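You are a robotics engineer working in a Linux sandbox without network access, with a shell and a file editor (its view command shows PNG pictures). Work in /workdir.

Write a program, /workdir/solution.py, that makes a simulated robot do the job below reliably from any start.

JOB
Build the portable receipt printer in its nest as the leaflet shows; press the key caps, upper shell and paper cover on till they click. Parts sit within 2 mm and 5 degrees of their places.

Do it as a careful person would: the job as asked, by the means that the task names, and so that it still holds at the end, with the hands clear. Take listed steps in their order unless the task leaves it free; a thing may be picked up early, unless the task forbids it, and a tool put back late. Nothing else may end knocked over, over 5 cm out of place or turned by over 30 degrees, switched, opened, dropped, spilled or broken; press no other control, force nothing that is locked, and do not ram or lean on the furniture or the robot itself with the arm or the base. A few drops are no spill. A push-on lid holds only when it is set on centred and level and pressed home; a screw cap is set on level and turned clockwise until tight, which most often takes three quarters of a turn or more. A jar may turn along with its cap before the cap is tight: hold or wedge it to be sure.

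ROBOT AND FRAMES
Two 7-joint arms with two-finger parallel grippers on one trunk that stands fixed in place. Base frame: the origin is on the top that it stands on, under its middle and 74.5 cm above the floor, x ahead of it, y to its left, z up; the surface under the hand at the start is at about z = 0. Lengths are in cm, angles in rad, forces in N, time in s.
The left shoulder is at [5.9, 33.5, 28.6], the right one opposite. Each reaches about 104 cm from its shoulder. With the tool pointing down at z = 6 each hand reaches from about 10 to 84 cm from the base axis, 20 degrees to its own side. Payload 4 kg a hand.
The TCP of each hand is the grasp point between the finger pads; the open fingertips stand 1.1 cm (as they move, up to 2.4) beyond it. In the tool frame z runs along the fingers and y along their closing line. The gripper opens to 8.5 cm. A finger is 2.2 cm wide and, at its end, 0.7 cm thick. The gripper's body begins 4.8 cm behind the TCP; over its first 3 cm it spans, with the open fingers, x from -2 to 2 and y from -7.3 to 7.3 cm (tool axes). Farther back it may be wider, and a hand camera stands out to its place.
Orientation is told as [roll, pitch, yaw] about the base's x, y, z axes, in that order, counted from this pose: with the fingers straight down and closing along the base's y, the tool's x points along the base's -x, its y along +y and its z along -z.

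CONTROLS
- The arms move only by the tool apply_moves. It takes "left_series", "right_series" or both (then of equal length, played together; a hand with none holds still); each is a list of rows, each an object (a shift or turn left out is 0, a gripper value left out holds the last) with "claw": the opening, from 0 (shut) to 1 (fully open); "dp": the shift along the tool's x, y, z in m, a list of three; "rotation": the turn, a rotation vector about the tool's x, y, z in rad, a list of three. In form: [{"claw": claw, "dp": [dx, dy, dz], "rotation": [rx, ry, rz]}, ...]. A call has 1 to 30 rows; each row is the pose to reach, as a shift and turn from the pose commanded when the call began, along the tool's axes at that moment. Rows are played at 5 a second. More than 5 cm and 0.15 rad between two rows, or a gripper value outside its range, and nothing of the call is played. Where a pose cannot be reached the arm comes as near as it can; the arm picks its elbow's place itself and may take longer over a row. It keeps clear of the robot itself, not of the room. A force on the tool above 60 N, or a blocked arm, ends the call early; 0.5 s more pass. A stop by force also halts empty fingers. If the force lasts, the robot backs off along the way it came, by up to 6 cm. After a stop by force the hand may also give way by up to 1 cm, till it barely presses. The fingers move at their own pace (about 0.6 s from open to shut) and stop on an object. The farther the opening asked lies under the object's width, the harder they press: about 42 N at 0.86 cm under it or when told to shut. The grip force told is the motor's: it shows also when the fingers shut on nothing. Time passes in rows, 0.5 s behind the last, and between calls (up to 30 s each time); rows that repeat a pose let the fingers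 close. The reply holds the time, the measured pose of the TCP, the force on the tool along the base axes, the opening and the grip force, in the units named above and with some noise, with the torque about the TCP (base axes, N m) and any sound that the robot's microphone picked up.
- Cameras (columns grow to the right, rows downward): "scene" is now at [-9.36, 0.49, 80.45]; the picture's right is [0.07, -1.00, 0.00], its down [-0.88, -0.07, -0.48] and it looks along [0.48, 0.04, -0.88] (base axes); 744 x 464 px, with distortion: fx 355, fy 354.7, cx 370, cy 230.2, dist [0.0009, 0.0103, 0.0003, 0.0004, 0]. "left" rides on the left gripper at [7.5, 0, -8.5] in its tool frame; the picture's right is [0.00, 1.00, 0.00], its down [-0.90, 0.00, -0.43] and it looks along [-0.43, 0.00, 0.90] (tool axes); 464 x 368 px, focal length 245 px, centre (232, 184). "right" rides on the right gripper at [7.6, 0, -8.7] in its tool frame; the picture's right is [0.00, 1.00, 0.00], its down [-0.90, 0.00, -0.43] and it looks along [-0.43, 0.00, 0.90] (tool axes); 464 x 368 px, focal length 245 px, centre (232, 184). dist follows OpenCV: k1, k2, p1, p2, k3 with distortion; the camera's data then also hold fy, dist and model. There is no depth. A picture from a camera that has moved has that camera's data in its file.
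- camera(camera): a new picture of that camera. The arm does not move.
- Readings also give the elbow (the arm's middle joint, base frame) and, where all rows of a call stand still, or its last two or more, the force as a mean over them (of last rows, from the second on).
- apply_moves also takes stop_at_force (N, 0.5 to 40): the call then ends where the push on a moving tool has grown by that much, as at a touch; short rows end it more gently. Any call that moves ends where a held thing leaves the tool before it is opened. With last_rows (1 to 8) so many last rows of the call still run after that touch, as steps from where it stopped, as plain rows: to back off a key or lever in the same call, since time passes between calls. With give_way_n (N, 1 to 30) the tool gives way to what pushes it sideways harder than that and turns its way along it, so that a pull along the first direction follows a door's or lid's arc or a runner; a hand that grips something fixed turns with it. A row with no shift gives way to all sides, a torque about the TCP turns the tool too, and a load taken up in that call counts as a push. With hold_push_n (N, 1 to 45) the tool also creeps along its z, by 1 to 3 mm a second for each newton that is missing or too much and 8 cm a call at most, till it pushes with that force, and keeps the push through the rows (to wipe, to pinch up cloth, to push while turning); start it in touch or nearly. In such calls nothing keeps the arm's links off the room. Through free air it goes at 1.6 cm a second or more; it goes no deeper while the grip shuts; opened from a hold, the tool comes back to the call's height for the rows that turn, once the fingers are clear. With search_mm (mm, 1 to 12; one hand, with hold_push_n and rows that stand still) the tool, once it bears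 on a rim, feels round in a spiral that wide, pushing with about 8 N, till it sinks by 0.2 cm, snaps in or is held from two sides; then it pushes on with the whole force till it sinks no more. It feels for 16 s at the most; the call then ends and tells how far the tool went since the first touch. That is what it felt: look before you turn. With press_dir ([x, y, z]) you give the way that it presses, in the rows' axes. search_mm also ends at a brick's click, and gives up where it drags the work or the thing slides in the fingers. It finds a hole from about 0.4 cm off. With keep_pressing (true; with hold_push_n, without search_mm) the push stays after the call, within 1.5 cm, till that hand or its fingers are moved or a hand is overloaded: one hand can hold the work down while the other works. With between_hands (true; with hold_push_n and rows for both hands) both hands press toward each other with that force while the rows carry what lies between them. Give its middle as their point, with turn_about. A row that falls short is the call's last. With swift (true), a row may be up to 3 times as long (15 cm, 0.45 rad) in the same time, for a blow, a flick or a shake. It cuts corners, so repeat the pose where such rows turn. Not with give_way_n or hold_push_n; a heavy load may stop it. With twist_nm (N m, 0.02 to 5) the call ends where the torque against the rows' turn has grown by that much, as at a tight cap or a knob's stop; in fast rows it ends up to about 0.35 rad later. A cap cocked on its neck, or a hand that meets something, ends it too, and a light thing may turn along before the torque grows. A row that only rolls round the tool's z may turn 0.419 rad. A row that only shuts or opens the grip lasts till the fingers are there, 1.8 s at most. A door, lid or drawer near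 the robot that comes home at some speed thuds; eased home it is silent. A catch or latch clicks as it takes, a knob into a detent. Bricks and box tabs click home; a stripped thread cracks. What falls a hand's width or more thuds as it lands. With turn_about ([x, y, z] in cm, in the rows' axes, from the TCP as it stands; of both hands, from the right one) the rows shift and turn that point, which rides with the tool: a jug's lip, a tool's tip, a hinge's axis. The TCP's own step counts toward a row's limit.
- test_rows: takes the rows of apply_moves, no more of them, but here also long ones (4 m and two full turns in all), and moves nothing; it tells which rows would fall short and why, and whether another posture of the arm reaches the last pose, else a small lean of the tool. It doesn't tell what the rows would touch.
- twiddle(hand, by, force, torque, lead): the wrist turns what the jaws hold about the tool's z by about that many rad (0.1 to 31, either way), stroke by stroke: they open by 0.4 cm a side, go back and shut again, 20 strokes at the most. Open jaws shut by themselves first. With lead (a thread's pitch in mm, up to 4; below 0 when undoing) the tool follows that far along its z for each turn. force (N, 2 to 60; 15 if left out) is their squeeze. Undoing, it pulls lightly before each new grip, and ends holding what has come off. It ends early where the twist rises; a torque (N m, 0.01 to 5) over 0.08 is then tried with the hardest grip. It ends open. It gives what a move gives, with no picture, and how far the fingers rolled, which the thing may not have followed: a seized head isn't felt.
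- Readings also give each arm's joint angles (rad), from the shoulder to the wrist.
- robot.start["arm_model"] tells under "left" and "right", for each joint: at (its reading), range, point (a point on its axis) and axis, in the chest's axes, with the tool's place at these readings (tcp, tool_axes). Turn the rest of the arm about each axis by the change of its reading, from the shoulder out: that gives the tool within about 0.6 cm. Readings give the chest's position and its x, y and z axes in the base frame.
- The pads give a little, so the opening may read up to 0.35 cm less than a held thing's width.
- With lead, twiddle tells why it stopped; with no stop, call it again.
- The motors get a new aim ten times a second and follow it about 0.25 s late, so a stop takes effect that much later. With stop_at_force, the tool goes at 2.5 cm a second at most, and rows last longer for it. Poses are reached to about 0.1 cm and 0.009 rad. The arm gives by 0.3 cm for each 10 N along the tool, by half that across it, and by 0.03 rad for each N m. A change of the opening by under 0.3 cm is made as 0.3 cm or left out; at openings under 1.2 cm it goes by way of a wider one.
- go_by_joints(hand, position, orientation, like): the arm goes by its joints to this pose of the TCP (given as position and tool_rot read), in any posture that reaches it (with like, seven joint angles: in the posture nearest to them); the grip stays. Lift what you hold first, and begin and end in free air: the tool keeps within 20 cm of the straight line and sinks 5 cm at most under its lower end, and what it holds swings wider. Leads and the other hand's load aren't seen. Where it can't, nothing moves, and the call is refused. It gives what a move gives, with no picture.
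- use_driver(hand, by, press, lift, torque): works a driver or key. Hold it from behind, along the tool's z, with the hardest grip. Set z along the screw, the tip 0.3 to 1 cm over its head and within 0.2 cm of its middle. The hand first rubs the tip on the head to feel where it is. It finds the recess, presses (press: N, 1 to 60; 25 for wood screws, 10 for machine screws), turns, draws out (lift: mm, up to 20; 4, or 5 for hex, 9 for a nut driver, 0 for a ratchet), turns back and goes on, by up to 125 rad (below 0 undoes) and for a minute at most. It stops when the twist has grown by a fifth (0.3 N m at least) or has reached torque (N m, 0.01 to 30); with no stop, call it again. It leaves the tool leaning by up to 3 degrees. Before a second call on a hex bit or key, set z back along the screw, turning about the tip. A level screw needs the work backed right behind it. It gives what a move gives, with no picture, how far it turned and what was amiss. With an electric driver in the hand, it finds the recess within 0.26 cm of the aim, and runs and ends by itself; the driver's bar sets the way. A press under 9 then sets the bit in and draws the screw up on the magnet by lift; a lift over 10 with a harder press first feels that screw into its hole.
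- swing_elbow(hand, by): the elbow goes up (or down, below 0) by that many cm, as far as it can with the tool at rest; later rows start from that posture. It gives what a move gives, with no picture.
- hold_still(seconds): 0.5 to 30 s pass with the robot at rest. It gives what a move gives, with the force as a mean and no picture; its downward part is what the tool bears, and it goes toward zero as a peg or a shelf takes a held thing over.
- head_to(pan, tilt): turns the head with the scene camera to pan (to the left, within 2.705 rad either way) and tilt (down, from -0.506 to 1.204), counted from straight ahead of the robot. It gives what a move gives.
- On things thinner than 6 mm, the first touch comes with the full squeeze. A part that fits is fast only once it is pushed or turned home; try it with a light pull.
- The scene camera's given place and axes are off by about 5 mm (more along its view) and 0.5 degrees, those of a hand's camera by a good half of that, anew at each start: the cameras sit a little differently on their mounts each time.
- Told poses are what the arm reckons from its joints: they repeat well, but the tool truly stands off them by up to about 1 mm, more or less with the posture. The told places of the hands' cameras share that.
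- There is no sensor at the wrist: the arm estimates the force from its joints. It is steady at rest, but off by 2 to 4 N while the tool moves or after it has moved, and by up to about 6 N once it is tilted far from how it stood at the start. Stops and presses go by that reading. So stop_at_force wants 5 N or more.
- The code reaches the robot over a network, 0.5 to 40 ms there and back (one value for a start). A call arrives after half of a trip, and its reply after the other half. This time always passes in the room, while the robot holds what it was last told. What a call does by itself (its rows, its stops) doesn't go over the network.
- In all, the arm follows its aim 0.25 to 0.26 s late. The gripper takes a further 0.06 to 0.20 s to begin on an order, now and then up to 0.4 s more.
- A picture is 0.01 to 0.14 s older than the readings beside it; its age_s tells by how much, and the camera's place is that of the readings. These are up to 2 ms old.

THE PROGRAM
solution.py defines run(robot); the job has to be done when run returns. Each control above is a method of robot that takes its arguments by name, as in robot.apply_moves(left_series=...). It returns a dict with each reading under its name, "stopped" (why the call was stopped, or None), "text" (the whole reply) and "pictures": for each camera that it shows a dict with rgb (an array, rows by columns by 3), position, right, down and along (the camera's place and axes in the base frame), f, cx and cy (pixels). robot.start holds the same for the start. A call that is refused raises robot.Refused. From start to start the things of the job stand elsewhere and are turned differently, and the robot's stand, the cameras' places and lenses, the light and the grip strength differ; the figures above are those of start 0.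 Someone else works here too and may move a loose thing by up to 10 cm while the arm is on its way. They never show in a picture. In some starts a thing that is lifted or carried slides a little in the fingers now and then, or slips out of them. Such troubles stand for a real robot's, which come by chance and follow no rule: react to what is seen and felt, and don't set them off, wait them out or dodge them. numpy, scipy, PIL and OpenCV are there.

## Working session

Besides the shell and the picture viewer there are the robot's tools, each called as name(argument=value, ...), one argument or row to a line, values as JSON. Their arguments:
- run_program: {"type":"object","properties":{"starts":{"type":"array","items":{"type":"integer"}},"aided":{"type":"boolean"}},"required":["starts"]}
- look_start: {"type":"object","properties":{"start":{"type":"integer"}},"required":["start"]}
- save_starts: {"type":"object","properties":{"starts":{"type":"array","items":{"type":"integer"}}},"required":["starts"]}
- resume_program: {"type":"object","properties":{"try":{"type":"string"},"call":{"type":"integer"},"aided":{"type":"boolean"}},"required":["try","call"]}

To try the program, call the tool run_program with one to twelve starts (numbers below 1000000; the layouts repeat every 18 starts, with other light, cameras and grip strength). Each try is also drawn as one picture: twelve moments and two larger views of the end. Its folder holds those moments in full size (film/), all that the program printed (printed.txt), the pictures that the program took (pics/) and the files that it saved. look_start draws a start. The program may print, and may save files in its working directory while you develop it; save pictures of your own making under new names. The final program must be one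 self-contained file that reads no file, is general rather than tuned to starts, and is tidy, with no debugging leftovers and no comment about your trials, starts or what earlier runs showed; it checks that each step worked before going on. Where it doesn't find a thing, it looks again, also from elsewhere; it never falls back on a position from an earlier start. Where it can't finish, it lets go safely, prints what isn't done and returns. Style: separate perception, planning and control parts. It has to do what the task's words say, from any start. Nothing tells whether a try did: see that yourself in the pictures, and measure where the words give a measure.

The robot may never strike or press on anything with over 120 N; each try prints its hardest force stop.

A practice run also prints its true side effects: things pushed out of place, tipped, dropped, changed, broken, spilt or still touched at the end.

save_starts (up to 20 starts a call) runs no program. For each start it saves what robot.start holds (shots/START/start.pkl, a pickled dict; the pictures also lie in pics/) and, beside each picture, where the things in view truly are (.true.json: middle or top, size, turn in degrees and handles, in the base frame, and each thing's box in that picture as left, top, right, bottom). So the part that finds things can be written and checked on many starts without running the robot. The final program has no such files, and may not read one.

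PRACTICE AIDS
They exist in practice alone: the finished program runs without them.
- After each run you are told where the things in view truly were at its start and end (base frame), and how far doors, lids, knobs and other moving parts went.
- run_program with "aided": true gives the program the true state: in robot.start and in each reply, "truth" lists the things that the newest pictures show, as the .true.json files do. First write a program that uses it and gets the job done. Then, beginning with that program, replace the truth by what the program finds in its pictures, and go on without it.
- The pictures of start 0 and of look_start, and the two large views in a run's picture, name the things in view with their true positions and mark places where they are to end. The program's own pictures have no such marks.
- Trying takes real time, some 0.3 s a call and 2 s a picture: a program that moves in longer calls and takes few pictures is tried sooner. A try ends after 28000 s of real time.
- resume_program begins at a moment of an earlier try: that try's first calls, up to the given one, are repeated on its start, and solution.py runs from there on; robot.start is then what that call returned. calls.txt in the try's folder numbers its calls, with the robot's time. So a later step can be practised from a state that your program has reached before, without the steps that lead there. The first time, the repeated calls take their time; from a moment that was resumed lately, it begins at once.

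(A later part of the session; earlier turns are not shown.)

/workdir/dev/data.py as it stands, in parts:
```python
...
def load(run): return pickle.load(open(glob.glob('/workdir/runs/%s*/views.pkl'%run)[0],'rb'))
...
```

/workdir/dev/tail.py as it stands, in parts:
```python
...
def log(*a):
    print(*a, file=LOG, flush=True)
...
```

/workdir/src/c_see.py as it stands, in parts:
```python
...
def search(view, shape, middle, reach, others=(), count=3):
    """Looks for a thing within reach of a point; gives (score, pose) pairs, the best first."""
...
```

run_program(
  starts=[167,188,0,1,2,3,4,6,9,10,11,12],
  aided=true,
)

```text
start 167: the program ran to its end; ended at 1016 s after 576 calls; force stops 0; side effects: mp upper is still touched; picture: runs/025_start167/film.png
truly, at the start (base frame, cm): grey lower shell middle [32.4, 14.3, 1.4], turned -50.0 degrees; blue battery pack middle [15.0, -7.6, 1.0], turned 10.0 degrees; charging jack middle [11.0, 1.4, 0.6], turned -175.0 degrees; yellow-labelled printer module middle [-7.2, -11.6, 1.6], turned -177.0 degrees; green control board middle [-0.4, 19.4, 1.9], turned 94.0 degrees; display module middle [15.2, 35.4, 0.6], turned 75.0 degrees; white paper roll middle [9.3, 63.1, 1.5], turned -134.0 degrees; green key cap middle [-1.2, 30.8, 0.6], turned 56.0 degrees; red key cap middle [3.8, 60.2, 0.6], turned -27.0 degrees; orange upper shell middle [34.7, 43.8, 1.3], turned -124.0 degrees; smoked paper cover middle [24.8, 62.2, 0.6], turned -7.0 degrees
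truly, at the end (base frame, cm): grey lower shell middle [13.2, 23.9, 2.2], turned 90.0 degrees; yellow-labelled printer module middle [8.9, 23.9, 2.7], turned -89.0 degrees; display module middle [14.1, 23.9, 3.9], turned 91.0 degrees; white paper roll middle [8.2, 23.9, 3.0], turned 91.0 degrees; green key cap middle [16.7, 21.7, 4.3], turned 124.0 degrees; red key cap middle [16.7, 26.1, 4.3], turned 85.0 degrees; orange upper shell middle [13.2, 23.9, 3.9], turned 90.0 degrees; smoked paper cover middle [8.5, 23.9, 5.2], turned -90.0 degrees; roll cradle middle [13.2, 51.0, 0.6], turned 90.0 degrees; black parts bin middle [-20.8, 74.0, 3.8], turned 90.0 degrees

start 188: the program ran to its end; ended at 993 s after 547 calls; force stops 0; side effects: none; picture: runs/025_start188/film.png
truly, at the start (base frame, cm): grey lower shell middle [22.4, 21.9, 1.4], turned 75.0 degrees; blue battery pack middle [36.0, 29.0, 1.0], turned 83.0 degrees; charging jack middle [30.7, 34.6, 0.6], turned 158.0 degrees; yellow-labelled printer module middle [6.8, 21.5, 1.6], turned -77.0 degrees; green control board middle [35.7, 9.5, 1.9], turned -106.0 degrees; display module middle [48.6, -23.6, 0.6], turned 12.0 degrees; white paper roll middle [30.4, -33.1, 1.5], turned 44.0 degrees; green key cap middle [2.9, -21.8, 0.6], turned -63.0 degrees; red key cap middle [29.1, -6.0, 0.6], turned -177.0 degrees; orange upper shell middle [21.6, -15.2, 1.3], turned 82.0 degrees; smoked paper cover middle [0.9, -14.2, 0.6], turned -112.0 degrees; leaflet middle [51.7, 1.2, 13.3], turned -88.0 degrees; roll cradle middle [21.8, -26.0, 0.6], turned -90.0 degrees; black parts bin middle [55.8, -49.0, 3.8], turned -90.0 degrees
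truly, at the end (base frame, cm): grey lower shell middle [21.8, 1.0, 2.2], turned -90.0 degrees; yellow-labelled printer module middle [26.2, 1.1, 2.7], turned 90.0 degrees; green control board middle [19.7, 1.1, 3.6], turned -90.0 degrees; display module middle [20.8, 1.0, 3.9], turned 90.0 degrees; white paper roll middle [26.8, 1.0, 2.9], turned 90.0 degrees; green key cap middle [18.2, 3.3, 4.2], turned 74.0 degrees; red key cap middle [18.2, -1.1, 4.2], turned -175.0 degrees; orange upper shell middle [21.8, 1.0, 3.9], turned -90.0 degrees; smoked paper cover middle [26.4, 1.1, 5.2], turned -89.0 degrees; yellow parts bin middle [55.8, 53.0, 3.8], turned -90.0 degrees; roll cradle middle [21.8, -26.0, 0.6], turned -90.0 degrees; black parts bin middle [55.8, -49.0, 3.8], turned -90.0 degrees; board rest middle [35.7, 9.5, 0.7], turned -106.0 degrees

start 0: the program ran to its end; ended at 490 s after 302 calls; force stops 0; side effects: none; picture: runs/025_start0/film.png
truly, at the start (base frame, cm): grey lower shell middle [30.9, 16.0, 1.4], turned -65.0 degrees; blue battery pack middle [10.6, 23.9, 1.0], turned 155.0 degrees; charging jack middle [14.1, 1.2, 0.6], turned -116.0 degrees; yellow-labelled printer module middle [51.9, 28.5, 1.6], turned 73.0 degrees; green control board middle [46.1, 14.9, 1.9], turned -98.0 degrees; display module middle [27.8, -29.5, 0.6], turned 12.0 degrees; white paper roll middle [18.1, -21.0, 1.5], turned 102.0 degrees; green key cap middle [11.4, -26.7, 0.6], turned -148.0 degrees; red key cap middle [32.5, -5.9, 0.6], turned 136.0 degrees; orange upper shell middle [38.1, -13.3, 1.3], turned -89.0 degrees; smoked paper cover middle [25.2, -10.3, 0.6], turned 109.0 degrees; leaflet middle [61.7, -0.3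, 13.3], turned -90.0 degrees; roll cradle middle [25.3, -21.8, 0.6], turned -84.0 degrees; black parts bin middle [65.8, -49.0, 3.8], turned -90.0 degrees
truly, at the end (base frame, cm): grey lower shell middle [31.8, 1.1, 2.2], turned -90.0 degrees; blue battery pack middle [29.7, 1.1, 2.0], turned 91.0 degrees; charging jack middle [25.8, 1.1, 1.6], turned -180.0 degrees; yellow-labelled printer module middle [36.2, 1.1, 2.7], turned 90.0 degrees; green control board middle [29.8, 1.1, 3.6], turned -90.0 degrees; display module middle [27.8, -29.5, 0.6], turned 12.0 degrees; white paper roll middle [18.1, -21.0, 1.5], turned 102.0 degrees; green key cap middle [11.4, -26.7, 0.6], turned -148.0 degrees; red key cap middle [27.9, -4.0, 1.5], turned 88.0 degrees; orange upper shell middle [38.1, -13.3, 1.3], turned -89.0 degrees; smoked paper cover middle [32.0, 15.9, 0.6], turned 135.0 degrees; board rest middle [46.1, 14.9, 0.7], turned -98.0 degrees; yellow parts bin middle [65.8, 53.0, 3.8], turned -90.0 degrees; black parts bin middle [65.8, -49.0, 3.8], turned -90.0 degrees; roll cradle middle [25.3, -21.8, 0.6], turned -84.0 degrees; leaflet middle [61.7, -0.3, 13.3], turned -90.0 degrees
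Stopped: no hand can get at the red cap. Not mounted: red cap, green cap, display, upper shell, roll, cover.

start 1: the program ran to its end; ended at 646 s after 424 calls; force stops 0; side effects: none; picture: runs/025_start1/film.png
truly, at the start (base frame, cm): grey lower shell middle [26.1, 28.8, 1.4], turned 129.0 degrees; blue battery pack middle [26.1, 48.3, 1.0], turned 12.0 degrees; charging jack middle [19.1, 7.5, 0.6], turned -90.0 degrees; yellow-labelled printer module middle [53.4, 38.2, 1.6], turned 156.0 degrees; green control board middle [43.4, 21.0, 1.9], turned -80.0 degrees; display module middle [44.0, 10.8, 0.6], turned -108.0 degrees; white paper roll middle [29.7, -24.7, 1.5], turned -10.0 degrees; green key cap middle [18.6, 17.1, 0.6], turned 8.0 degrees; red key cap middle [24.4, -12.0, 0.6], turned 125.0 degrees; orange upper shell middle [39.9, -2.9, 1.3], turned -83.0 degrees; smoked paper cover middle [19.5, 0.3, 0.6], turned -113.0 degrees; roll cradle middle [31.8, -16.0, 0.6], turned -90.0 degrees; leaflet middle [62.9, 10.1, 13.3], turned -91.0 degrees; black parts bin middle [65.8, -39.0, 3.8], turned -90.0 degrees; yellow parts bin middle [65.8, 63.0, 3.8], turned -90.0 degrees
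truly, at the end (base frame, cm): grey lower shell middle [31.7, 11.1, 2.2], turned -90.0 degrees; blue battery pack middle [29.6, 11.1, 2.0], turned -90.0 degrees; charging jack middle [25.7, 11.0, 1.6], turned -180.0 degrees; yellow-labelled printer module middle [36.1, 11.1, 2.7], turned 90.0 degrees; green control board middle [29.6, 11.1, 3.6], turned -90.0 degrees; display module middle [30.7, 11.1, 3.9], turned -90.0 degrees; white paper roll middle [36.8, 11.1, 3.0], turned 90.0 degrees; green key cap middle [28.1, 13.3, 4.2], turned -13.0 degrees; red key cap middle [28.1, 8.9, 4.2], turned -122.0 degrees; orange upper shell middle [31.7, 11.1, 3.9], turned -90.0 degrees; smoked paper cover middle [36.4, 11.1, 5.2], turned -90.0 degrees; roll cradle middle [31.8, -16.0, 0.6], turned -90.0 degrees; black parts bin middle [65.8, -39.0, 3.8], turned -90.0 degrees

start 2: the program ran to its end; ended at 1109 s after 537 calls; force stops 0; side effects: none; picture: runs/025_start2/film.png
truly, at the start (base frame, cm): grey lower shell middle [44.2, 36.2, 1.4], turned -15.0 degrees; blue battery pack middle [12.5, 18.7, 1.0], turned 5.0 degrees; charging jack middle [15.5, 12.4, 0.6], turned -73.0 degrees; yellow-labelled printer module middle [28.1, 33.6, 1.6], turned 91.0 degrees; green control board middle [34.0, 11.7, 1.9], turned -83.0 degrees; display module middle [20.1, 0.4, 0.6], turned 116.0 degrees; white paper roll middle [39.9, -30.3, 1.5], turned 120.0 degrees; green key cap middle [40.1, -5.9, 0.6], turned -46.0 degrees; red key cap middle [60.8, -27.9, 0.6], turned 135.0 degrees; orange upper shell middle [36.9, -14.0, 1.3], turned -95.0 degrees; smoked paper cover middle [5.8, -20.9, 0.6], turned -143.0 degrees; leaflet middle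 [63.4, 1.6, 13.3], turned -91.0 degrees; roll cradle middle [31.8, -26.0, 0.6], turned -90.0 degrees; black parts bin middle [65.8, -49.0, 3.8], turned -90.0 degrees
truly, at the end (base frame, cm): grey lower shell middle [31.7, 1.0, 2.2], turned -90.0 degrees; blue battery pack middle [29.5, 1.0, 2.0], turned -90.0 degrees; charging jack middle [25.7, 1.0, 1.6], turned 180.0 degrees; yellow-labelled printer module middle [36.2, 1.0, 2.7], turned 90.0 degrees; green control board middle [29.6, 1.0, 3.6], turned -90.0 degrees; display module middle [20.1, 0.4, 0.6], turned 116.0 degrees; white paper roll middle [39.9, -30.3, 1.5], turned 120.0 degrees; green key cap middle [40.1, -5.9, 0.6], turned -46.0 degrees; red key cap middle [25.6, 13.1, 0.6], turned -7.0 degrees; orange upper shell middle [36.9, -14.0, 1.3], turned -95.0 degrees; smoked paper cover middle [5.8, -20.9, 0.6], turned -143.0 degrees; black parts bin middle [65.8, -49.0, 3.8], turned -90.0 degrees; roll cradle middle [31.8, -26.0, 0.6], turned -90.0 degrees
Stopped: the red cap does not go into its place. Not mounted: red cap, green cap, display, upper shell, roll, cover.

start 3: the program ran to its end; ended at 897 s after 415 calls; force stops 0; side effects: none; picture: runs/025_start3/film.png
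truly, at the start (base frame, cm): grey lower shell middle [22.8, 10.5, 1.4], turned 101.0 degrees; blue battery pack middle [16.3, 26.3, 1.0], turned 115.0 degrees; charging jack middle [21.6, 34.4, 0.6], turned -82.0 degrees; yellow-labelled printer module middle [41.8, 33.3, 1.6], turned 149.0 degrees; green control board middle [38.3, 10.5, 1.9], turned -93.0 degrees; display module middle [39.3, -8.3, 0.6], turned 163.0 degrees; white paper roll middle [17.8, -37.3, 1.5], turned 78.0 degrees; green key cap middle [0.0, -13.3, 0.6], turned 83.0 degrees; red key cap middle [17.3, -9.1, 0.6], turned 48.0 degrees; orange upper shell middle [26.6, -17.3, 1.3], turned -86.0 degrees; smoked paper cover middle [42.7, -32.8, 0.6], turned 63.0 degrees; leaflet middle [57.4, 2.8, 13.3], turned -91.0 degrees; roll cradle middle [26.8, -31.0, 0.6], turned -90.0 degrees; black parts bin middle [60.8, -54.0, 3.8], turned -90.0 degrees; yellow parts bin middle [60.8, 48.0, 3.8], turned -90.0 degrees
truly, at the end (base frame, cm): grey lower shell middle [26.8, -4.0, 2.2], turned -90.0 degrees; blue battery pack middle [24.6, -4.0, 2.0], turned 89.0 degrees; charging jack middle [20.8, -3.9, 1.6], turned 180.0 degrees; yellow-labelled printer module middle [32.2, -4.0, 3.3], turned 90.0 degrees; green control board middle [38.3, 10.5, 1.9], turned -93.0 degrees; display module middle [39.3, -8.3, 0.6], turned 163.0 degrees; white paper roll middle [17.8, -37.3, 1.5], turned 78.0 degrees; green key cap middle [0.0, -13.3, 0.6], turned 83.0 degrees; red key cap middle [17.3, -9.1, 0.6], turned 48.0 degrees; orange upper shell middle [26.6, -17.3, 1.3], turned -86.0 degrees; smoked paper cover middle [42.7, -32.8, 0.6], turned 63.0 degrees; black parts bin middle [60.8, -54.0,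 3.8], turned -90.0 degrees; roll cradle middle [26.8, -31.0, 0.6], turned -90.0 degrees
Stopped: the printer module is nowhere to be seen. Not mounted: printer module, board, red cap, green cap, display, upper shell, roll, cover.

start 4: the program ran to its end; ended at 1507 s after 826 calls; force stops 0; side effects: none; picture: runs/025_start4/film.png
truly, at the start (base frame, cm): grey lower shell middle [26.4, 20.1, 1.4], turned 81.0 degrees; blue battery pack middle [36.2, 39.9, 1.0], turned -57.0 degrees; charging jack middle [15.3, 31.6, 0.6], turned -72.0 degrees; yellow-labelled printer module middle [43.0, 24.5, 1.6], turned 153.0 degrees; green control board middle [40.9, 12.7, 1.9], turned -86.0 degrees; display module middle [44.4, -2.9, 0.6], turned 90.0 degrees; white paper roll middle [13.8, -22.0, 1.5], turned 32.0 degrees; green key cap middle [18.7, -4.7, 0.6], turned -89.0 degrees; red key cap middle [22.6, -25.1, 0.6], turned -24.0 degrees; orange upper shell middle [37.9, -12.1, 1.3], turned -98.0 degrees; smoked paper cover middle [47.2, -34.8, 0.6], turned -122.0 degrees; leaflet middle [62.7, 3.4, 13.3], turned -92.0 degrees; roll cradle middle [31.8, -26.0, 0.6], turned -90.0 degrees; black parts bin middle [65.8, -49.0, 3.8], turned -90.0 degrees
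truly, at the end (base frame, cm): grey lower shell middle [31.8, 1.0, 2.2], turned -90.0 degrees; blue battery pack middle [29.7, 0.9, 2.0], turned -90.0 degrees; charging jack middle [25.8, 1.0, 1.6], turned -180.0 degrees; yellow-labelled printer module middle [36.1, 1.0, 2.7], turned 90.0 degrees; green control board middle [29.8, 0.9, 3.6], turned -90.0 degrees; display module middle [30.8, 0.9, 3.9], turned -90.0 degrees; white paper roll middle [13.8, -22.0, 1.5], turned 32.0 degrees; green key cap middle [28.3, 3.1, 4.2], turned -67.0 degrees; orange upper shell middle [32.3, -4.4, 3.4], turned -85.0 degrees; smoked paper cover middle [47.2, -34.8, 0.6], turned -122.0 degrees; roll cradle middle [31.8, -26.0, 0.6], turned -90.0 degrees; board rest middle [40.9, 12.7, 0.7], turned -86.0 degrees; leaflet middle [62.7, 3.4, 13.3], turned -92.0 degrees

start 6: the program ran to its end; ended at 600 s after 402 calls; force stops 0; side effects: none; picture: runs/025_start6/film.png
truly, at the start (base frame, cm): grey lower shell middle [22.6, 16.5, 1.4], turned -171.0 degrees; blue battery pack middle [35.0, 23.4, 1.0], turned 58.0 degrees; charging jack middle [15.5, 27.9, 0.6], turned 143.0 degrees; yellow-labelled printer module middle [43.8, 33.3, 1.6], turned -131.0 degrees; green control board middle [40.4, 11.5, 1.9], turned -77.0 degrees; display module middle [28.4, -14.0, 0.6], turned -1.0 degrees; white paper roll middle [24.3, -21.5, 1.5], turned 32.0 degrees; green key cap middle [33.6, -32.3, 0.6], turned 31.0 degrees; red key cap middle [38.3, -27.4, 0.6], turned 29.0 degrees; orange upper shell middle [39.9, -12.4, 1.3], turned -103.0 degrees; smoked paper cover middle [48.7, -31.7, 0.6], turned -73.0 degrees; leaflet middle [62.0, 0.7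, 13.3], turned -87.0 degrees; board rest middle [40.4, 11.5, 0.7], turned -77.0 degrees; roll cradle middle [31.8, -26.0, 0.6], turned -90.0 degrees; black parts bin middle [65.8, -49.0, 3.8], turned -90.0 degrees
truly, at the end (base frame, cm): grey lower shell middle [31.8, 1.0, 2.2], turned -90.0 degrees; yellow-labelled printer module middle [36.0, 1.1, 2.7], turned 89.0 degrees; green control board middle [29.7, 1.1, 3.6], turned -91.0 degrees; display module middle [30.8, 1.0, 3.9], turned 89.0 degrees; white paper roll middle [36.7, 1.0, 2.9], turned -91.0 degrees; green key cap middle [28.2, 3.3, 4.2], turned 76.0 degrees; red key cap middle [28.2, -1.1, 4.2], turned -39.0 degrees; orange upper shell middle [31.8, 1.0, 3.9], turned -90.0 degrees; smoked paper cover middle [36.5, -5.4, 3.1], turned -90.0 degrees; roll cradle middle [31.8, -26.0, 0.6], turned -90.0 degrees; board rest middle [40.4, 11.5, 0.7], turned -77.0 degrees; black parts bin middle [65.8, -49.0, 3.8], turned -90.0 degrees; yellow parts bin middle [65.8, 53.0, 3.8], turned -90.0 degrees; leaflet middle [62.0, 0.7, 13.3], turned -87.0 degrees
Stopped: no hand can get at the cover. Not mounted: cover.

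start 9: the program ran to its end; ended at 884 s after 530 calls; force stops 0; side effects: none; picture: runs/025_start9/film.png
truly, at the start (base frame, cm): grey lower shell middle [28.1, 24.6, 1.4], turned -84.0 degrees; blue battery pack middle [21.8, 44.0, 1.0], turned 172.0 degrees; charging jack middle [16.3, 19.4, 0.6], turned -54.0 degrees; yellow-labelled printer module middle [26.2, 36.1, 1.6], turned 172.0 degrees; green control board middle [45.2, 29.8, 1.9], turned -105.0 degrees; display module middle [26.3, -19.0, 0.6], turned -125.0 degrees; white paper roll middle [15.2, 5.4, 1.5], turned 121.0 degrees; green key cap middle [23.6, -9.0, 0.6], turned 145.0 degrees; red key cap middle [24.9, 2.2, 0.6], turned 64.0 degrees; orange upper shell middle [38.8, -4.1, 1.3], turned 112.0 degrees; smoked paper cover middle [45.9, -20.4, 0.6], turned -128.0 degrees; leaflet middle [61.2, 12.1, 13.3], turned -89.0 degrees; roll cradle middle [31.8, -16.0, 0.6], turned -90.0 degrees; yellow parts bin middle [65.8, 63.0, 3.8], turned -90.0 degrees
truly, at the end (base frame, cm): grey lower shell middle [31.8, 11.1, 2.2], turned -90.0 degrees; blue battery pack middle [29.6, 11.1, 2.0], turned 90.0 degrees; charging jack middle [25.7, 11.0, 1.6], turned -180.0 degrees; yellow-labelled printer module middle [36.0, 11.0, 2.7], turned 91.0 degrees; green control board middle [29.7, 11.1, 3.6], turned -90.0 degrees; display module middle [26.3, -19.0, 0.6], turned -125.0 degrees; white paper roll middle [15.2, 5.4, 1.5], turned 121.0 degrees; green key cap middle [23.6, -9.0, 0.6], turned 145.0 degrees; red key cap middle [31.7, 22.9, 0.6], turned 47.0 degrees; orange upper shell middle [38.8, -4.1, 1.3], turned 112.0 degrees; smoked paper cover middle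 [45.9, -20.4, 0.6], turned -128.0 degrees; board rest middle [45.2, 29.8, 0.7], turned -105.0 degrees; yellow parts bin middle [65.8, 63.0, 3.8], turned -90.0 degrees
Stopped: the red cap does not go into its place. Not mounted: red cap, green cap, display, upper shell, roll, cover.

start 10: the program ran to its end; ended at 493 s after 311 calls; force stops 0; side effects: none; picture: runs/025_start10/film.png
truly, at the start (base frame, cm): grey lower shell middle [12.8, 2.7, 1.4], turned 174.0 degrees; blue battery pack middle [3.5, 21.3, 1.0], turned -139.0 degrees; charging jack middle [32.5, 18.3, 0.6], turned 32.0 degrees; yellow-labelled printer module middle [37.6, 36.0, 1.6], turned 179.0 degrees; green control board middle [45.3, 15.8, 1.9], turned -122.0 degrees; display module middle [29.3, -32.1, 0.6], turned 142.0 degrees; white paper roll middle [33.0, -12.8, 1.5], turned -156.0 degrees; green key cap middle [44.3, -18.4, 0.6], turned 137.0 degrees; red key cap middle [44.5, -36.9, 0.6], turned 116.0 degrees; orange upper shell middle [17.9, -17.1, 1.3], turned -8.0 degrees; smoked paper cover middle [44.9, 5.4, 0.6], turned -23.0 degrees; leaflet middle [63.2, -1.3, 13.3], turned -91.0 degrees; roll cradle middle [31.8, -26.0, 0.6], turned -90.0 degrees; board rest middle [45.3, 15.8, 0.7], turned -122.0 degrees
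truly, at the end (base frame, cm): grey lower shell middle [31.8, 1.0, 2.2], turned -90.0 degrees; charging jack middle [25.8, 0.9, 1.6], turned 180.0 degrees; yellow-labelled printer module middle [36.2, 1.0, 2.7], turned 90.0 degrees; green control board middle [29.8, 1.0, 3.6], turned -90.0 degrees; display module middle [29.3, -32.1, 0.6], turned 142.0 degrees; white paper roll middle [33.0, -12.8, 1.5], turned -156.0 degrees; red key cap middle [28.3, -1.2, 4.2], turned -175.0 degrees; orange upper shell middle [17.9, -17.1, 1.3], turned -8.0 degrees; smoked paper cover middle [44.9, 5.4, 0.6], turned -23.0 degrees; board rest middle [45.3, 15.8, 0.7], turned -122.0 degrees; black parts bin middle [65.8, -49.0, 3.8], turned -90.0 degrees; roll cradle middle [31.8, -26.0, 0.6], turned -90.0 degrees; yellow parts bin middle [65.8, 53.0, 3.8], turned -90.0 degrees; leaflet middle [63.2, -1.3, 13.3], turned -91.0 degrees
Stopped: no hand can get at the green cap. Not mounted: green cap, display, upper shell, roll, cover.

start 11: the program ran to its end; ended at 715 s after 458 calls; force stops 0; side effects: none; picture: runs/025_start11/film.png
truly, at the start (base frame, cm): grey lower shell middle [24.1, 32.0, 1.4], turned -88.0 degrees; blue battery pack middle [12.0, 18.0, 1.0], turned 13.0 degrees; charging jack middle [47.2, 5.7, 0.6], turned 121.0 degrees; yellow-labelled printer module middle [38.1, 32.5, 1.6], turned -123.0 degrees; green control board middle [46.4, 19.2, 1.9], turned -119.0 degrees; display module middle [52.0, -13.7, 0.6], turned -53.0 degrees; white paper roll middle [28.6, 26.0, 1.5], turned 1.0 degrees; green key cap middle [25.4, -24.0, 0.6], turned 91.0 degrees; red key cap middle [14.9, -0.6, 0.6], turned -10.0 degrees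; orange upper shell middle [30.7, -3.2, 1.3], turned -92.0 degrees; smoked paper cover middle [43.3, -27.3, 0.6], turned -41.0 degrees; leaflet middle [63.4, 11.1, 13.3], turned -90.0 degrees; roll cradle middle [31.8, -16.0, 0.6], turned -90.0 degrees
truly, at the end (base frame, cm): grey lower shell middle [31.8, 11.0, 2.2], turned -90.0 degrees; yellow-labelled printer module middle [36.0, 11.0, 2.7], turned 90.0 degrees; display module middle [30.8, 10.9, 3.9], turned -90.0 degrees; white paper roll middle [36.7, 11.6, 4.6], turned -87.0 degrees; green key cap middle [28.2, 13.1, 4.2], turned -21.0 degrees; red key cap middle [28.2, 8.7, 4.2], turned 102.0 degrees; orange upper shell middle [31.8, 11.0, 3.9], turned -90.0 degrees; smoked paper cover middle [43.3, -27.3, 0.6], turned -41.0 degrees; black parts bin middle [65.8, -39.0, 3.8], turned -90.0 degrees; roll cradle middle [31.8, -16.0, 0.6], turned -90.0 degrees
Stopped: no hand can get at the roll. Not mounted: roll, cover.

start 12: the program ran to its end; ended at 584 s after 363 calls; force stops 0; side effects: none; picture: runs/025_start12/film.png
truly, at the start (base frame, cm): grey lower shell middle [29.0, 33.4, 1.4], turned 0.0 degrees; blue battery pack middle [13.4, 8.6, 1.0], turned 111.0 degrees; charging jack middle [53.5, 33.0, 0.6], turned 65.0 degrees; yellow-labelled printer module middle [41.7, 25.6, 1.6], turned -18.0 degrees; green control board middle [41.6, 10.2, 1.9], turned -58.0 degrees; display module middle [32.4, 8.7, 0.6], turned 3.0 degrees; white paper roll middle [48.7, 6.2, 1.5], turned 128.0 degrees; green key cap middle [14.9, 1.8, 0.6], turned 132.0 degrees; red key cap middle [43.1, -10.2, 0.6], turned -2.0 degrees; orange upper shell middle [30.1, -14.6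, 1.3], turned -90.0 degrees; smoked paper cover middle [43.8, -28.1, 0.6], turned -1.0 degrees; leaflet middle [62.9, -0.6, 13.3], turned -88.0 degrees; roll cradle middle [31.8, -26.0, 0.6], turned -90.0 degrees; yellow parts bin middle [65.8, 53.0, 3.8], turned -90.0 degrees
truly, at the end (base frame, cm): grey lower shell middle [31.8, 1.0, 2.2], turned -90.0 degrees; yellow-labelled printer module middle [36.1, 1.0, 2.7], turned -91.0 degrees; green control board middle [29.8, 1.0, 3.6], turned -90.0 degrees; display module middle [30.9, 0.9, 3.9], turned -89.0 degrees; white paper roll middle [35.4, 1.0, 2.9], turned 89.0 degrees; green key cap middle [28.3, 3.2, 4.2], turned 64.0 degrees; red key cap middle [28.3, -1.2, 4.2], turned -93.0 degrees; orange upper shell middle [31.8, 1.0, 3.9], turned -90.0 degrees; smoked paper cover middle [43.8, -28.1, 0.6], turned -1.0 degrees; roll cradle middle [31.8, -26.0, 0.6], turned -90.0 degrees; board rest middle [41.6, 10.2, 0.7], turned -58.0 degrees; black parts bin middle [65.8, -49.0, 3.8], turned -90.0 degrees; yellow parts bin middle [65.8, 53.0, 3.8], turned -90.0 degrees; leaflet middle [62.9, -0.6, 13.3], turned -88.0 degrees
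Stopped: no hand can get at the roll. Not mounted: roll, cover.
```

```bash
cd /workdir && for d in runs/025_*; do echo "== $(basename $d) $(tail -1 $d/log.txt)"; awk '/^====/{s=$2" "$3} /INJECT|ANY|TROUBLE|SLID|confirmed.*False|REFUSED|Traceback|Error|lowered False|left the/{print "   ", s, "|", substr($0,1,130)}' $d/log.txt | sed 's/  */ /g' | head -22; done
```

```text
== 025_start0 END seated 5 clock 490.4 pics 71 cpu 146
 lower shell | INJECT drop lower shell 0.21 of 12.0
 lower shell | TROUBLE in insert the lower shell slipped out of the fingers
 lower shell | ANY lower shell q0.84 n517 tilt 7 z 1.32 14s vs truth [ 0.02 0.16 -0.24] -0.4 tilt 6
 battery at | TROUBLE in approach no hand can get at the battery
 battery at | TROUBLE in take the battery has moved
 printer module | INJECT drop printer module 0.20 of 12.0
 printer module | TROUBLE in insert the printer module slipped out of the fingers
 printer module | ANY printer module q0.73 n170 tilt 15 z 2.10 5s vs truth [0.05 0.06 0.02] -0.3 tilt 15
 red cap | INJECT drop red cap 0.37 of 6.0
 red cap | TROUBLE in insert the red cap slipped out of the fingers
 red cap | ANY red cap q0.65 n52 tilt 18 z 0.89 3s vs truth [ 0.01 -0.02 -0.04] 0.0 tilt 90
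 red cap | TROUBLE in take the fingers did not close on the red cap as they should
 red cap | ANY red cap q0.59 n55 tilt 91 z 1.41 2s vs truth [ 0.08 0.11 -0.11] 0.0 tilt 90
 red cap | TROUBLE in approach no hand can get at the red cap
 red cap | TROUBLE in approach no hand can get at the red cap
 red cap | TROUBLE in approach no hand can get at the red cap
 red cap | TROUBLE in approach no hand can get at the red cap
 red cap | TROUBLE in approach no hand can get at the red cap
 red cap | TROUBLE in approach no hand can get at the red cap
 red cap | TROUBLE in approach no hand can get at the red cap
 red cap | TROUBLE in approach no hand can get at the red cap
== 025_start1 END seated 11 clock 646.1 pics 98 cpu 142
 lower shell | INJECT drop lower shell 0.50 of 12.0
 lower shell | TROUBLE in insert the lower shell slipped out of the fingers
 lower shell | ANY lower shell q0.76 n534 tilt 13 z 1.04 14s vs truth [-0.03 0.06 -0.25] 0.4 tilt 14
 jack at | INJECT drop jack 0.32 of 6.0
 jack at | TROUBLE in insert the jack slipped out of the fingers
 jack at | ANY jack q0.32 n44 tilt 85 z 2.68 8s vs truth [4.12 2.45 2.03] 118.8 tilt 90
 jack at | ANY jack q0.72 n50 tilt 88 z 0.56 5s vs truth [ 0.04 0.1 -0.12] -0.8 tilt 90
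 jack at | ANY jack q0.81 n50 tilt 0 z -0.12 5s vs truth [-0.02 0.13 -0.15] 1.1
 battery at | INJECT drop battery 0.51 of 10.0
 battery at | TROUBLE in insert the battery slipped out of the fingers
 battery at | ANY battery q0.64 n87 tilt 30 z 1.67 3s vs truth [ 0.02 -0.01 -0.11] -0.1 tilt 31
 display at | INJECT topple display
 display at | TROUBLE in insert the display slipped out of the fingers
 display at | ANY display q0.91 n60 tilt 1 z -0.05 3s vs truth [-0.05 0.11 -0.03] 0.4
 cover at | INJECT drop cover 0.59 of 10.0
 cover at | TROUBLE in insert the cover slipped out of the fingers
== 025_start10 END seated 6 clock 493.1 pics 75 cpu 121
 jack at | INJECT topple jack
 jack at | TROUBLE in insert the jack slipped out of the fingers
 jack at | ANY jack q0.81 n48 tilt 2 z 0.04 5s vs truth [-0.07 -0.01 0.01] 0.0
 printer module | INJECT drop printer module 0.06 of 12.0
 printer module | TROUBLE in insert the printer module slipped out of the fingers
 printer module | ANY printer module q0.71 n175 tilt 16 z 1.84 6s vs truth [-0.21 0. -0.17] 0.1 tilt 18
 printer module | SLID [ 0.09 -0.01 -0.05]
 board at | INJECT drop board 0.39 of 12.0
 board at | TROUBLE in insert the board slipped out of the fingers
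 board at | ANY board q0.60 n335 tilt 25 z 1.82 9s vs truth [-0.05 -0.07 -0.11] -0.8 tilt 30
 board at | SLID [ 0.01 -0. -0.2 ]
 green cap | TROUBLE in take the green cap has moved
 green cap | INJECT drop green cap 0.32 of 6.0
 green cap | TROUBLE in insert the green cap slipped out of the fingers
 green cap | ANY green cap q0.59 n50 tilt 11 z 0.88 3s vs truth [ 0.04 0.05 -0.04] 0.0 tilt 90
 green cap | TROUBLE in take the fingers did not close on the green cap as they should
 green cap | ANY green cap q0.56 n50 tilt 86 z 1.44 2s vs truth [ 0.07 -0.06 -0.03] 0.0 tilt 90
 green cap | TROUBLE in approach no hand can get at the green cap
 green cap | TROUBLE in approach no hand can get at the green cap
 green cap | TROUBLE in approach no hand can get at the green cap
 green cap | TROUBLE in approach no hand can get at the green cap
 green cap | TROUBLE in approach no hand can get at the green cap
== 025_start11 END seated 9 clock 715.4 pics 113 cpu 190
 lower shell | INJECT drop lower shell 0.45 of 12.0
 lower shell | TROUBLE in insert the lower shell slipped out of the fingers
 lower shell | ANY lower shell q0.82 n533 tilt 15 z 1.22 13s vs truth [ 0.01 -0.05 -0.18] -0.5 tilt 15
 green cap | INJECT topple green cap
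 green cap | [208] REFUSED apply_moves row 1 steps farther than a row can; nothing moved
 green cap | TROUBLE in insert the left arm refused a move (row 1 steps farther than a row can; nothing moved)
 display at | [245] 394.0 l n18 [45.89, 12.35, 9.52] yaw 0.95 F [0.4, -0.4, 0.2] o 2.6 j -0.2 1.0 -1.3 0.8 stopped in row 7 (left hand): the 
 display at | TROUBLE in insert the display slipped out of the fingers
 display at | ANY display q0.89 n60 tilt 0 z 0.01 3s vs truth [ 0.03 -0.06 0.03] 0.3
 display at | INJECT topple display
 display at | [272] REFUSED apply_moves row 1 steps farther than a row can; nothing moved
 display at | TROUBLE in insert the left arm refused a move (row 1 steps farther than a row can; nothing moved)
 upper shell | [306] 473.1 l n6 [34.23, -3.3, 10.3] yaw -0.03 F [0.8, -1.0, 0.2] o 5.4 j 0.2 1.1 -1.4 1.3 stopped in row 6 (left hand): the he
 upper shell | TROUBLE in take the upper shell slipped out of the fingers
 roll at | INJECT drop roll 0.11 of 10.0
 roll at | TROUBLE in insert the roll slipped out of the fingers
 roll at | ANY roll q0.33 n61 tilt 10 z 3.28 3s vs truth [ 0.02 -0.13 0.15] 15.1
 roll at | ANY roll q0.67 n35 tilt 2 z 0.27 2s vs truth [ 18.66 -18.36 -2.84] -3.3
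 roll at | TROUBLE in approach no hand can get at the roll
 roll at | TROUBLE in approach no hand can get at the roll
 roll at | TROUBLE in approach no hand can get at the roll
 roll at | TROUBLE in approach no hand can get at the roll
== 025_start12 END seated 9 clock 583.6 pics 90 cpu 150
 lower shell | INJECT drop lower shell 0.45 of 12.0
 lower shell | TROUBLE in insert the lower shell slipped out of the fingers
 lower shell | ANY lower shell q0.82 n524 tilt 7 z 1.76 13s vs truth [ 0. 0.08 -0.31] -0.0 tilt 7
 printer module | INJECT drop printer module 0.14 of 10.0
 printer module | TROUBLE in insert the printer module slipped out of the fingers
 printer module | ANY printer module q0.47 n200 tilt 10 z 1.29 5s vs truth [ 0.28 -0.01 -0.67] 179.7 tilt 42
 board at | INJECT drop board 0.34 of 12.0
 board at | TROUBLE in insert the board slipped out of the fingers
 board at | ANY board q0.38 n355 tilt 5 z 1.41 9s vs truth [-0.15 -0.54 0.14] -5.3 tilt 18
 board at | ANY board q0.88 n364 tilt 18 z 1.32 7s vs truth [-0.03 -0.01 0.02] -0.1 tilt 18
 roll at | INJECT drop roll 0.11 of 8.0
 roll at | TROUBLE in insert the roll slipped out of the fingers
 roll at | ANY roll q0.48 n7 tilt 9 z 1.57 2s vs truth [ 0.64 -1.64 0.15] -84.0
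 roll at | TROUBLE in approach no hand can get at the roll
 roll at | TROUBLE in approach no hand can get at the roll
 roll at | TROUBLE in approach no hand can get at the roll
 roll at | TROUBLE in approach no hand can get at the roll
 roll at | TROUBLE in approach no hand can get at the roll
 roll at | TROUBLE in approach no hand can get at the roll
 roll at | TROUBLE in approach no hand can get at the roll
 roll at | TROUBLE in approach no hand can get at the roll
 roll at | TROUBLE in approach no hand can get at the roll
== 025_start167 END seated 11 clock 1016.3 pics 120 cpu 214
 jack at | [88] 174.1 r n8 [14.14, 4.29, 9.54] yaw 2.92 F [0.9, -1.9, -0.9] o 0.36 j 1.2 0.5 0.1 -1.0 stopped in row 3 (right hand): the h
 jack at | TROUBLE in set_down the jack slipped out of the fingers
 jack at | ANY jack q0.59 n42 tilt 173 z 1.13 5s vs truth [ 0.01 0.01 -0.04] 0.6 tilt 180
 jack at | ANY jack q0.54 n49 tilt 94 z 1.37 5s vs truth [-0.03 -0.04 0.22] -33.7 tilt 90
 jack at | ANY jack q0.85 n48 tilt 3 z -0.04 5s vs truth [-0. -0.04 -0.07] -0.3
 battery at | [176] 318.9 r n14 [15.87, 5.85, 10.04] yaw 2.11 F [1.5, -0.3, -0.8] o 2.84 j 1.8 0.6 0.6 -1.9 stopped in row 10 (right hand): t
 battery at | TROUBLE in insert the battery slipped out of the fingers
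 battery at | [190] 337.4 r n5 [15.88, 3.58, 9.97] yaw 2.34 F [0.8, -0.1, -0.8] o 2.8 j 1.7 0.5 0.5 -1.7 stopped in row 5 (right hand): the h
 battery at | TROUBLE in take the battery slipped out of the fingers
 board at | [244] 431.4 r n6 [15.48, 11.98, 8.96] yaw -3.13 F [1.0, 0.1, 0.3] o 6.76 j 1.5 0.6 0.2 -1.2 stopped in row 6 (right hand): the 
 board at | TROUBLE in insert the board slipped out of the fingers
 upper shell | [384] 671.0 l n5 [37.66, 41.88, 10.43] yaw 2.54 F [-0.4, 1.0, 0.2] o 5.64 j -0.9 0.5 -0.8 0.3 stopped in row 5 (left hand): the
 upper shell | TROUBLE in take the upper shell slipped out of the fingers
 upper shell | [397] 688.9 l n15 [37.06, 36.12, 10.39] yaw -0.91 F [0.8, 1.4, 0.6] o 5.64 j -0.2 0.4 -0.1 -2.2 stopped in row 3 (left hand): t
 upper shell | TROUBLE in set_down the upper shell slipped out of the fingers
 upper shell | [432] 742.2 r n2 hold_=8 press=[0.33254417088887966, 0.004715418758302642, 0.9430758926161571] searc=3 [8.85, 22.7, 8.52] yaw 1.
 upper shell | TROUBLE in insert the upper shell slipped out of the fingers
 upper shell | ANY upper shell q0.79 n383 tilt 5 z 3.46 10s vs truth [ 0.03 -0.04 -0.06] 0.0 tilt 5
 upper shell | TROUBLE in insert the upper shell slipped out of the fingers
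 upper shell | ANY upper shell q0.81 n376 tilt 8 z 3.57 9s vs truth [ 0.05 -0.04 -0.05] 0.5 tilt 8
== 025_start188 END seated 11 clock 993.0 pics 139 cpu 356
 printer module | TROUBLE in take the printer module has moved
 display at | [235] 398.0 r n19 [29.41, 2.68, 9.05] yaw 2.65 F [-0.3, -0.6, 2.5] o 2.48 j 0.6 0.7 -0.1 -0.8 stopped in row 14 (right hand): t
 display at | TROUBLE in set_down the display slipped out of the fingers
 display at | ANY display q0.32 n30 tilt 110 z 2.27 5s vs truth [-4.49 10.88 1.06] -67.3 tilt 25
 display at | ANY display q0.14 n61 tilt 13 z -0.03 3s vs truth [-31.55 11.02 -0.43] -29.4 tilt 25
 display at | TROUBLE in approach the display is not where it was seen
 upper shell | TROUBLE in insert the upper shell slipped out of the fingers
 upper shell | [476] 880.4 l n4 [25.27, 1.05, 8.2] yaw 0.00 F [0.3, 0.8, -0.1] o 5.56 j 0.9 0.5 -0.2 1.9 stopped in row 4 (left hand): the hel
 upper shell | ANY upper shell q0.77 n372 tilt 0 z 2.72 9s vs truth [0.05 0. 0.01] -0.0
== 025_start2 END seated 5 clock 1108.7 pics 88 cpu 124
 jack at | INJECT drop jack 0.24 of 8.0
 jack at | TROUBLE in insert the jack slipped out of the fingers
 jack at | ANY jack q0.84 n47 tilt 2 z -0.03 5s vs truth [-0. -0.03 -0.05] 0.6
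 red cap | INJECT drop red cap 0.34 of 6.0
 red cap | TROUBLE in insert the red cap slipped out of the fingers
 red cap | ANY red cap q0.76 n60 tilt 92 z 0.59 2s vs truth [-0.03 -0.03 -0.14] 0.0 tilt 90
 red cap | ANY red cap q0.83 n63 tilt 90 z 0.59 2s vs truth [-0.01 0.02 -0.1 ] 0.0 tilt 90
 red cap | ANY red cap q0.93 n54 tilt 1 z -0.01 2s vs truth [ 0.01 0.06 -0.02] 0.0 tilt 180
 red cap | lowered False [ 0.05 0.43 -0.25] [-0. 0.8 1.1]
 red cap | lowered False [-0.35 0.48 0.11] [-0.5 -0. -0.4]
 red cap | TROUBLE in insert the red cap does not go into its place
 red cap | lowered False [ 0.08 0.43 -0.19] [0.3 0.3 1.1]
 red cap | lowered False [ 0.36 -0.18 0.13] [-0. 2.1 0.3]
 red cap | TROUBLE in insert the red cap does not go into its place
 red cap | lowered False [-0.09 0.06 -0.13] [-0.2 0.2 0.9]
 red cap | lowered False [-0.05 1.02 0.1 ] [ 0.3 0.4 -0.6]
 red cap | TROUBLE in insert the red cap does not go into its place
 red cap | lowered False [ 0.1 0.45 -0.18] [-0.1 0.2 0.9]
 red cap | lowered False [0.11 0.51 0.14] [ 0. -0.2 0.3]
 red cap | TROUBLE in insert the red cap does not go into its place
 red cap | lowered False [-0.22 -0.02 -0.18] [-0. 0.2 0.9]
 red cap | lowered False [ 0.74 0.29 -0.16] [ 0.2 0.1 -0. ]
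== 025_start3 END seated 3 clock 896.8 pics 106 cpu 373
 printer module | INJECT drop printer module 0.27 of 10.0
 printer module | TROUBLE in insert the printer module slipped out of the fingers
 printer module | ANY printer module q0.42 n178 tilt 13 z 0.79 5s vs truth [-0.15 0.02 -1. ] 0.2 tilt 34
 printer module | ANY printer module q0.05 n161 tilt 7 z 0.96 5s vs truth [ 17.1 -47.11 -0.79] -172.8 tilt 34
== 025_start4 END seated 8 clock 1506.7 pics 209 cpu 569
 lower shell | [150] 276.4 r n5 [29.04, 24.08, 10.2] yaw -0.15 F [0.5, 0.5, -0.7] o 0.0 j 1.0 0.9 -0.4 1.6 stopped in row 5 (right hand): the 
 lower shell | TROUBLE in take the lower shell slipped out of the fingers
 lower shell | INJECT drop lower shell 0.09 of 12.0
 lower shell | TROUBLE in insert the lower shell slipped out of the fingers
 lower shell | ANY lower shell q0.80 n543 tilt 7 z 1.37 14s vs truth [-0.01 0.1 -0.2 ] -0.5 tilt 7
 battery at | INJECT drop battery 0.27 of 10.0
 battery at | TROUBLE in insert the battery slipped out of the fingers
 battery at | ANY battery q0.82 n84 tilt 15 z 1.98 3s vs truth [ 0.01 -0.02 -0.01] 0.9 tilt 16
 board at | INJECT drop board 0.15 of 12.0
 board at | TROUBLE in insert the board slipped out of the fingers
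 board at | ANY board q0.89 n370 tilt 9 z 3.49 10s vs truth [-0.01 -0.03 -0.08] 0.4 tilt 9
 red cap | INJECT topple red cap
 red cap | TROUBLE in insert the red cap slipped out of the fingers
 red cap | ANY red cap q0.77 n58 tilt 91 z 0.56 2s vs truth [ 0. 0.04 -0.15] 0.0 tilt 90
 red cap | ANY red cap q0.79 n62 tilt 93 z 0.54 2s vs truth [ 0.02 -0.03 -0.19] 0.0 tilt 90
 red cap | ANY red cap q0.90 n55 tilt 2 z -0.02 2s vs truth [-0.03 0.05 -0.03] 0.0
 display at | INJECT drop display 0.46 of 10.0
 display at | TROUBLE in insert the display slipped out of the fingers
 display at | ANY display q0.93 n60 tilt 1 z -0.10 3s vs truth [-0.04 0.04 -0.08] 0.1 tilt 180
 upper shell | INJECT drop upper shell 0.26 of 12.0
 upper shell | TROUBLE in insert the upper shell slipped out of the fingers
 upper shell | ANY upper shell q0.33 n351 tilt 13 z 1.35 9s vs truth [-0.09 0.21 -0.8 ] 1.7 tilt 31
== 025_start6 END seated 10 clock 600.0 pics 91 cpu 134
 battery at | INJECT drop battery 0.25 of 10.0
 battery at | TROUBLE in insert the battery slipped out of the fingers
 battery at | ANY battery q0.75 n88 tilt 14 z 1.98 2s vs truth [ 0.01 -0.03 -0. ] -0.0 tilt 15
 display at | INJECT topple display
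 display at | TROUBLE in insert the display slipped out of the fingers
 display at | ANY display q0.89 n60 tilt 1 z -0.01 3s vs truth [ 0.06 -0.02 0.01] 0.6
 upper shell | INJECT drop upper shell 0.58 of 12.0
 upper shell | TROUBLE in insert the upper shell slipped out of the fingers
 upper shell | ANY upper shell q0.45 n387 tilt 16 z 1.44 8s vs truth [ 0.05 0.1 -0.22] 0.7 tilt 22
 upper shell | TROUBLE in take the fingers did not close on the upper shell as they should
 upper shell | ANY upper shell q0.51 n387 tilt 18 z 1.48 8s vs truth [ 0.01 0.09 -0.19] 1.0 tilt 22
 roll at | INJECT drop roll 0.41 of 10.0
 roll at | TROUBLE in insert the roll slipped out of the fingers
 cover at | INJECT drop cover 0.14 of 12.0
 cover at | TROUBLE in insert the cover slipped out of the fingers
 cover at | ANY cover q0.54 n22 tilt 8 z 3.67 3s vs truth [-1.33 5.86 1.15] -88.3 tilt 50
 cover at | TROUBLE in approach no hand can get at the cover
 cover at | TROUBLE in approach no hand can get at the cover
 cover at | TROUBLE in approach no hand can get at the cover
 cover at | TROUBLE in approach no hand can get at the cover
 cover at | TROUBLE in approach no hand can get at the cover
 cover at | TROUBLE in approach no hand can get at the cover
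== 025_start9 END seated 5 clock 883.7 pics 104 cpu 162
 battery at | [111] 195.2 l n7 [16.74, -7.52, 6.3] yaw 1.57 F [-0.3, -0.8, 0.3] o 2.62 j 0.9 0.9 -0.7 -0.3 stopped in row 4 (left hand): the 
 battery at | INJECT drop battery 0.32 of 10.0
 battery at | TROUBLE in insert the battery slipped out of the fingers
 battery at | ANY battery q0.76 n84 tilt 14 z 2.00 2s vs truth [-0.03 -0.03 0.01] -0.8 tilt 16
 red cap | INJECT drop red cap 0.28 of 6.0
 red cap | TROUBLE in insert the red cap slipped out of the fingers
 red cap | ANY red cap q0.74 n59 tilt 91 z 0.67 2s vs truth [-0.01 -0.07 -0.03] 0.0 tilt 90
 red cap | ANY red cap q0.76 n62 tilt 88 z 0.58 2s vs truth [ 0.03 -0.01 -0.09] 0.0 tilt 90
 red cap | ANY red cap q0.76 n62 tilt 92 z 0.65 2s vs truth [ 0.06 -0.02 -0.06] 0.0 tilt 90
 red cap | ANY red cap q0.93 n55 tilt 1 z 0.09 2s vs truth [ 0.01 -0.04 0.08] 0.0 tilt 180
 red cap | lowered False [-0.1 0.34 -0.06] [-0. 0.3 1.1]
 red cap | [324] 519.6 l n8 [28.3, 8.77, 7.66] yaw -1.56 F [-0.3, -1.3, 0.7] o 0.49 j 0.6 0.5 -0.2 -2.6 stopped in row 4 (left hand): the 
 red cap | TROUBLE in insert the red cap slipped out of the fingers
 red cap | ANY red cap q0.40 n35 tilt 83 z 2.91 3s vs truth [4.54 6.45 2.29] 0.0 tilt 90
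 red cap | ANY red cap q0.78 n62 tilt 90 z 0.66 2s vs truth [-0.05 -0.12 -0.05] 0.0 tilt 90
 red cap | ANY red cap q0.75 n62 tilt 91 z 0.60 2s vs truth [ 0.04 -0.07 -0.11] 0.0 tilt 90
 red cap | ANY red cap q0.71 n49 tilt 135 z 1.20 2s vs truth [ 0.07 -0.05 -0.01] 0.0 tilt 135
 red cap | ANY red cap q0.78 n64 tilt 88 z 0.58 2s vs truth [-0.02 -0.03 -0.1 ] 0.0 tilt 90
 red cap | ANY red cap q0.77 n56 tilt 90 z 0.62 2s vs truth [ 0.06 -0.05 -0.08] 0.0 tilt 90
 red cap | ANY red cap q0.77 n64 tilt 91 z 0.69 3s vs truth [ 0.07 0.01 -0.02] 0.0 tilt 90
 red cap | ANY red cap q0.92 n55 tilt 1 z 0.08 2s vs truth [0.08 0.02 0.07] 0.0 tilt 180
 red cap | lowered False [-0.17 0.42 -0.06] [-0.1 0.1 1.2]
```

```bash
cd /workdir && cat > dev/slips.py <<'EOF'
import glob,re,sys,pickle,numpy as np
n=0;tries=0;parts=0;st=0
for d in sorted(glob.glob('/workdir/runs/0*')):
    if d.split('/')[-1][:3]<sys.argv[1]: continue
    try: L=open(d+'/log.txt').read().splitlines()
    except: continue
    tries+=1; k0=n
    parts+=sum(l.startswith('take ') for l in L)
    try: nest=pickle.load(open(sorted(glob.glob(d+'/state_*.pkl'))[0],'rb'))['things']['nest'][:2,3]
    except: continue
    for i,l in enumerate(L):
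        m=re.search(r'TROUBLE in (\w+) the (.*) slipped',l)
        if m and not any('INJECT' in x for x in L[max(0,i-5):i]):
            mv=[x for x in L[max(0,i-6):i] if re.match(r'  \[\d+\] [\d.]+ [lr] ',x)][-1]
            p=np.array(eval(re.search(r'\[(-?[\d.]+, -?[\d.]+, -?[\d.]+)\]',mv[8:] if 'press=' not in mv else mv.split('] ',2)[2]).group(0)))
            t=[re.search(r'tilt (\d+)$|tilt (\d+) \|',x) for x in L[i:i+25] if 'vs truth' in x and (' '+m.group(2)+' q') in x]
            t=[(x.group(1) or x.group(2)) for x in t if x]
            n+=1; print(d.split('/')[-1][:12].ljust(12),m.group(1).ljust(8),m.group(2).ljust(14),'dist %.0f'%np.linalg.norm(p[:2]-nest),'tilt',t[:1], 'search' if 'searc' in mv else '')
    st+=n>k0
print(n,'slips',tries,'tries',st,'with slips',parts,'takes')
EOF
python3 dev/slips.py 015
```

```text
016_start127 set_down cover          dist 35 tilt [] 
018_start147 insert   red cap        dist 2 tilt [] 
018_start148 insert   roll           dist 11 tilt [] 
018_start155 insert   cover          dist 12 tilt [] 
022_start165 take     battery        dist 32 tilt [] 
022_start169 insert   jack           dist 5 tilt ['91'] 
022_start170 set_down printer module dist 34 tilt [] 
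022_start171 insert   upper shell    dist 16 tilt [] 
023_start169 take     lower shell    dist 13 tilt [] 
023_start169 insert   lower shell    dist 6 tilt [] 
023_start169 insert   upper shell    dist 21 tilt ['2'] 
024_start169 insert   upper shell    dist 39 tilt [] 
024_start169 insert   upper shell    dist 33 tilt [] 
024_start184 take     upper shell    dist 17 tilt [] 
024_start184 take     upper shell    dist 17 tilt [] 
024_start184 take     roll           dist 29 tilt [] 
024_start188 insert   printer module dist 13 tilt [] 
024_start189 take     lower shell    dist 11 tilt [] 
024_start189 take     lower shell    dist 17 tilt [] 
024_start189 insert   cover          dist 16 tilt [] 
024_start194 insert   battery        dist 10 tilt [] 
024_start194 take     battery        dist 12 tilt [] 
025_start11  insert   display        dist 14 tilt [] 
025_start11  take     upper shell    dist 15 tilt [] 
025_start167 set_down jack           dist 20 tilt ['180'] 
025_start167 insert   battery        dist 18 tilt [] 
025_start167 take     battery        dist 21 tilt [] 
025_start167 insert   board          dist 12 tilt [] 
025_start167 take     upper shell    dist 30 tilt [] 
025_start167 set_down upper shell    dist 27 tilt [] 
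025_start167 insert   upper shell    dist 5 tilt ['5'] search
025_start167 insert   upper shell    dist 4 tilt ['8'] 
025_start188 set_down display        dist 8 tilt ['25'] 
025_start188 insert   upper shell    dist 4 tilt [] 
025_start4   take     lower shell    dist 23 tilt [] 
025_start9   insert   red cap        dist 4 tilt ['90'] 
36 slips 58 tries 19 with slips 657 takes
```

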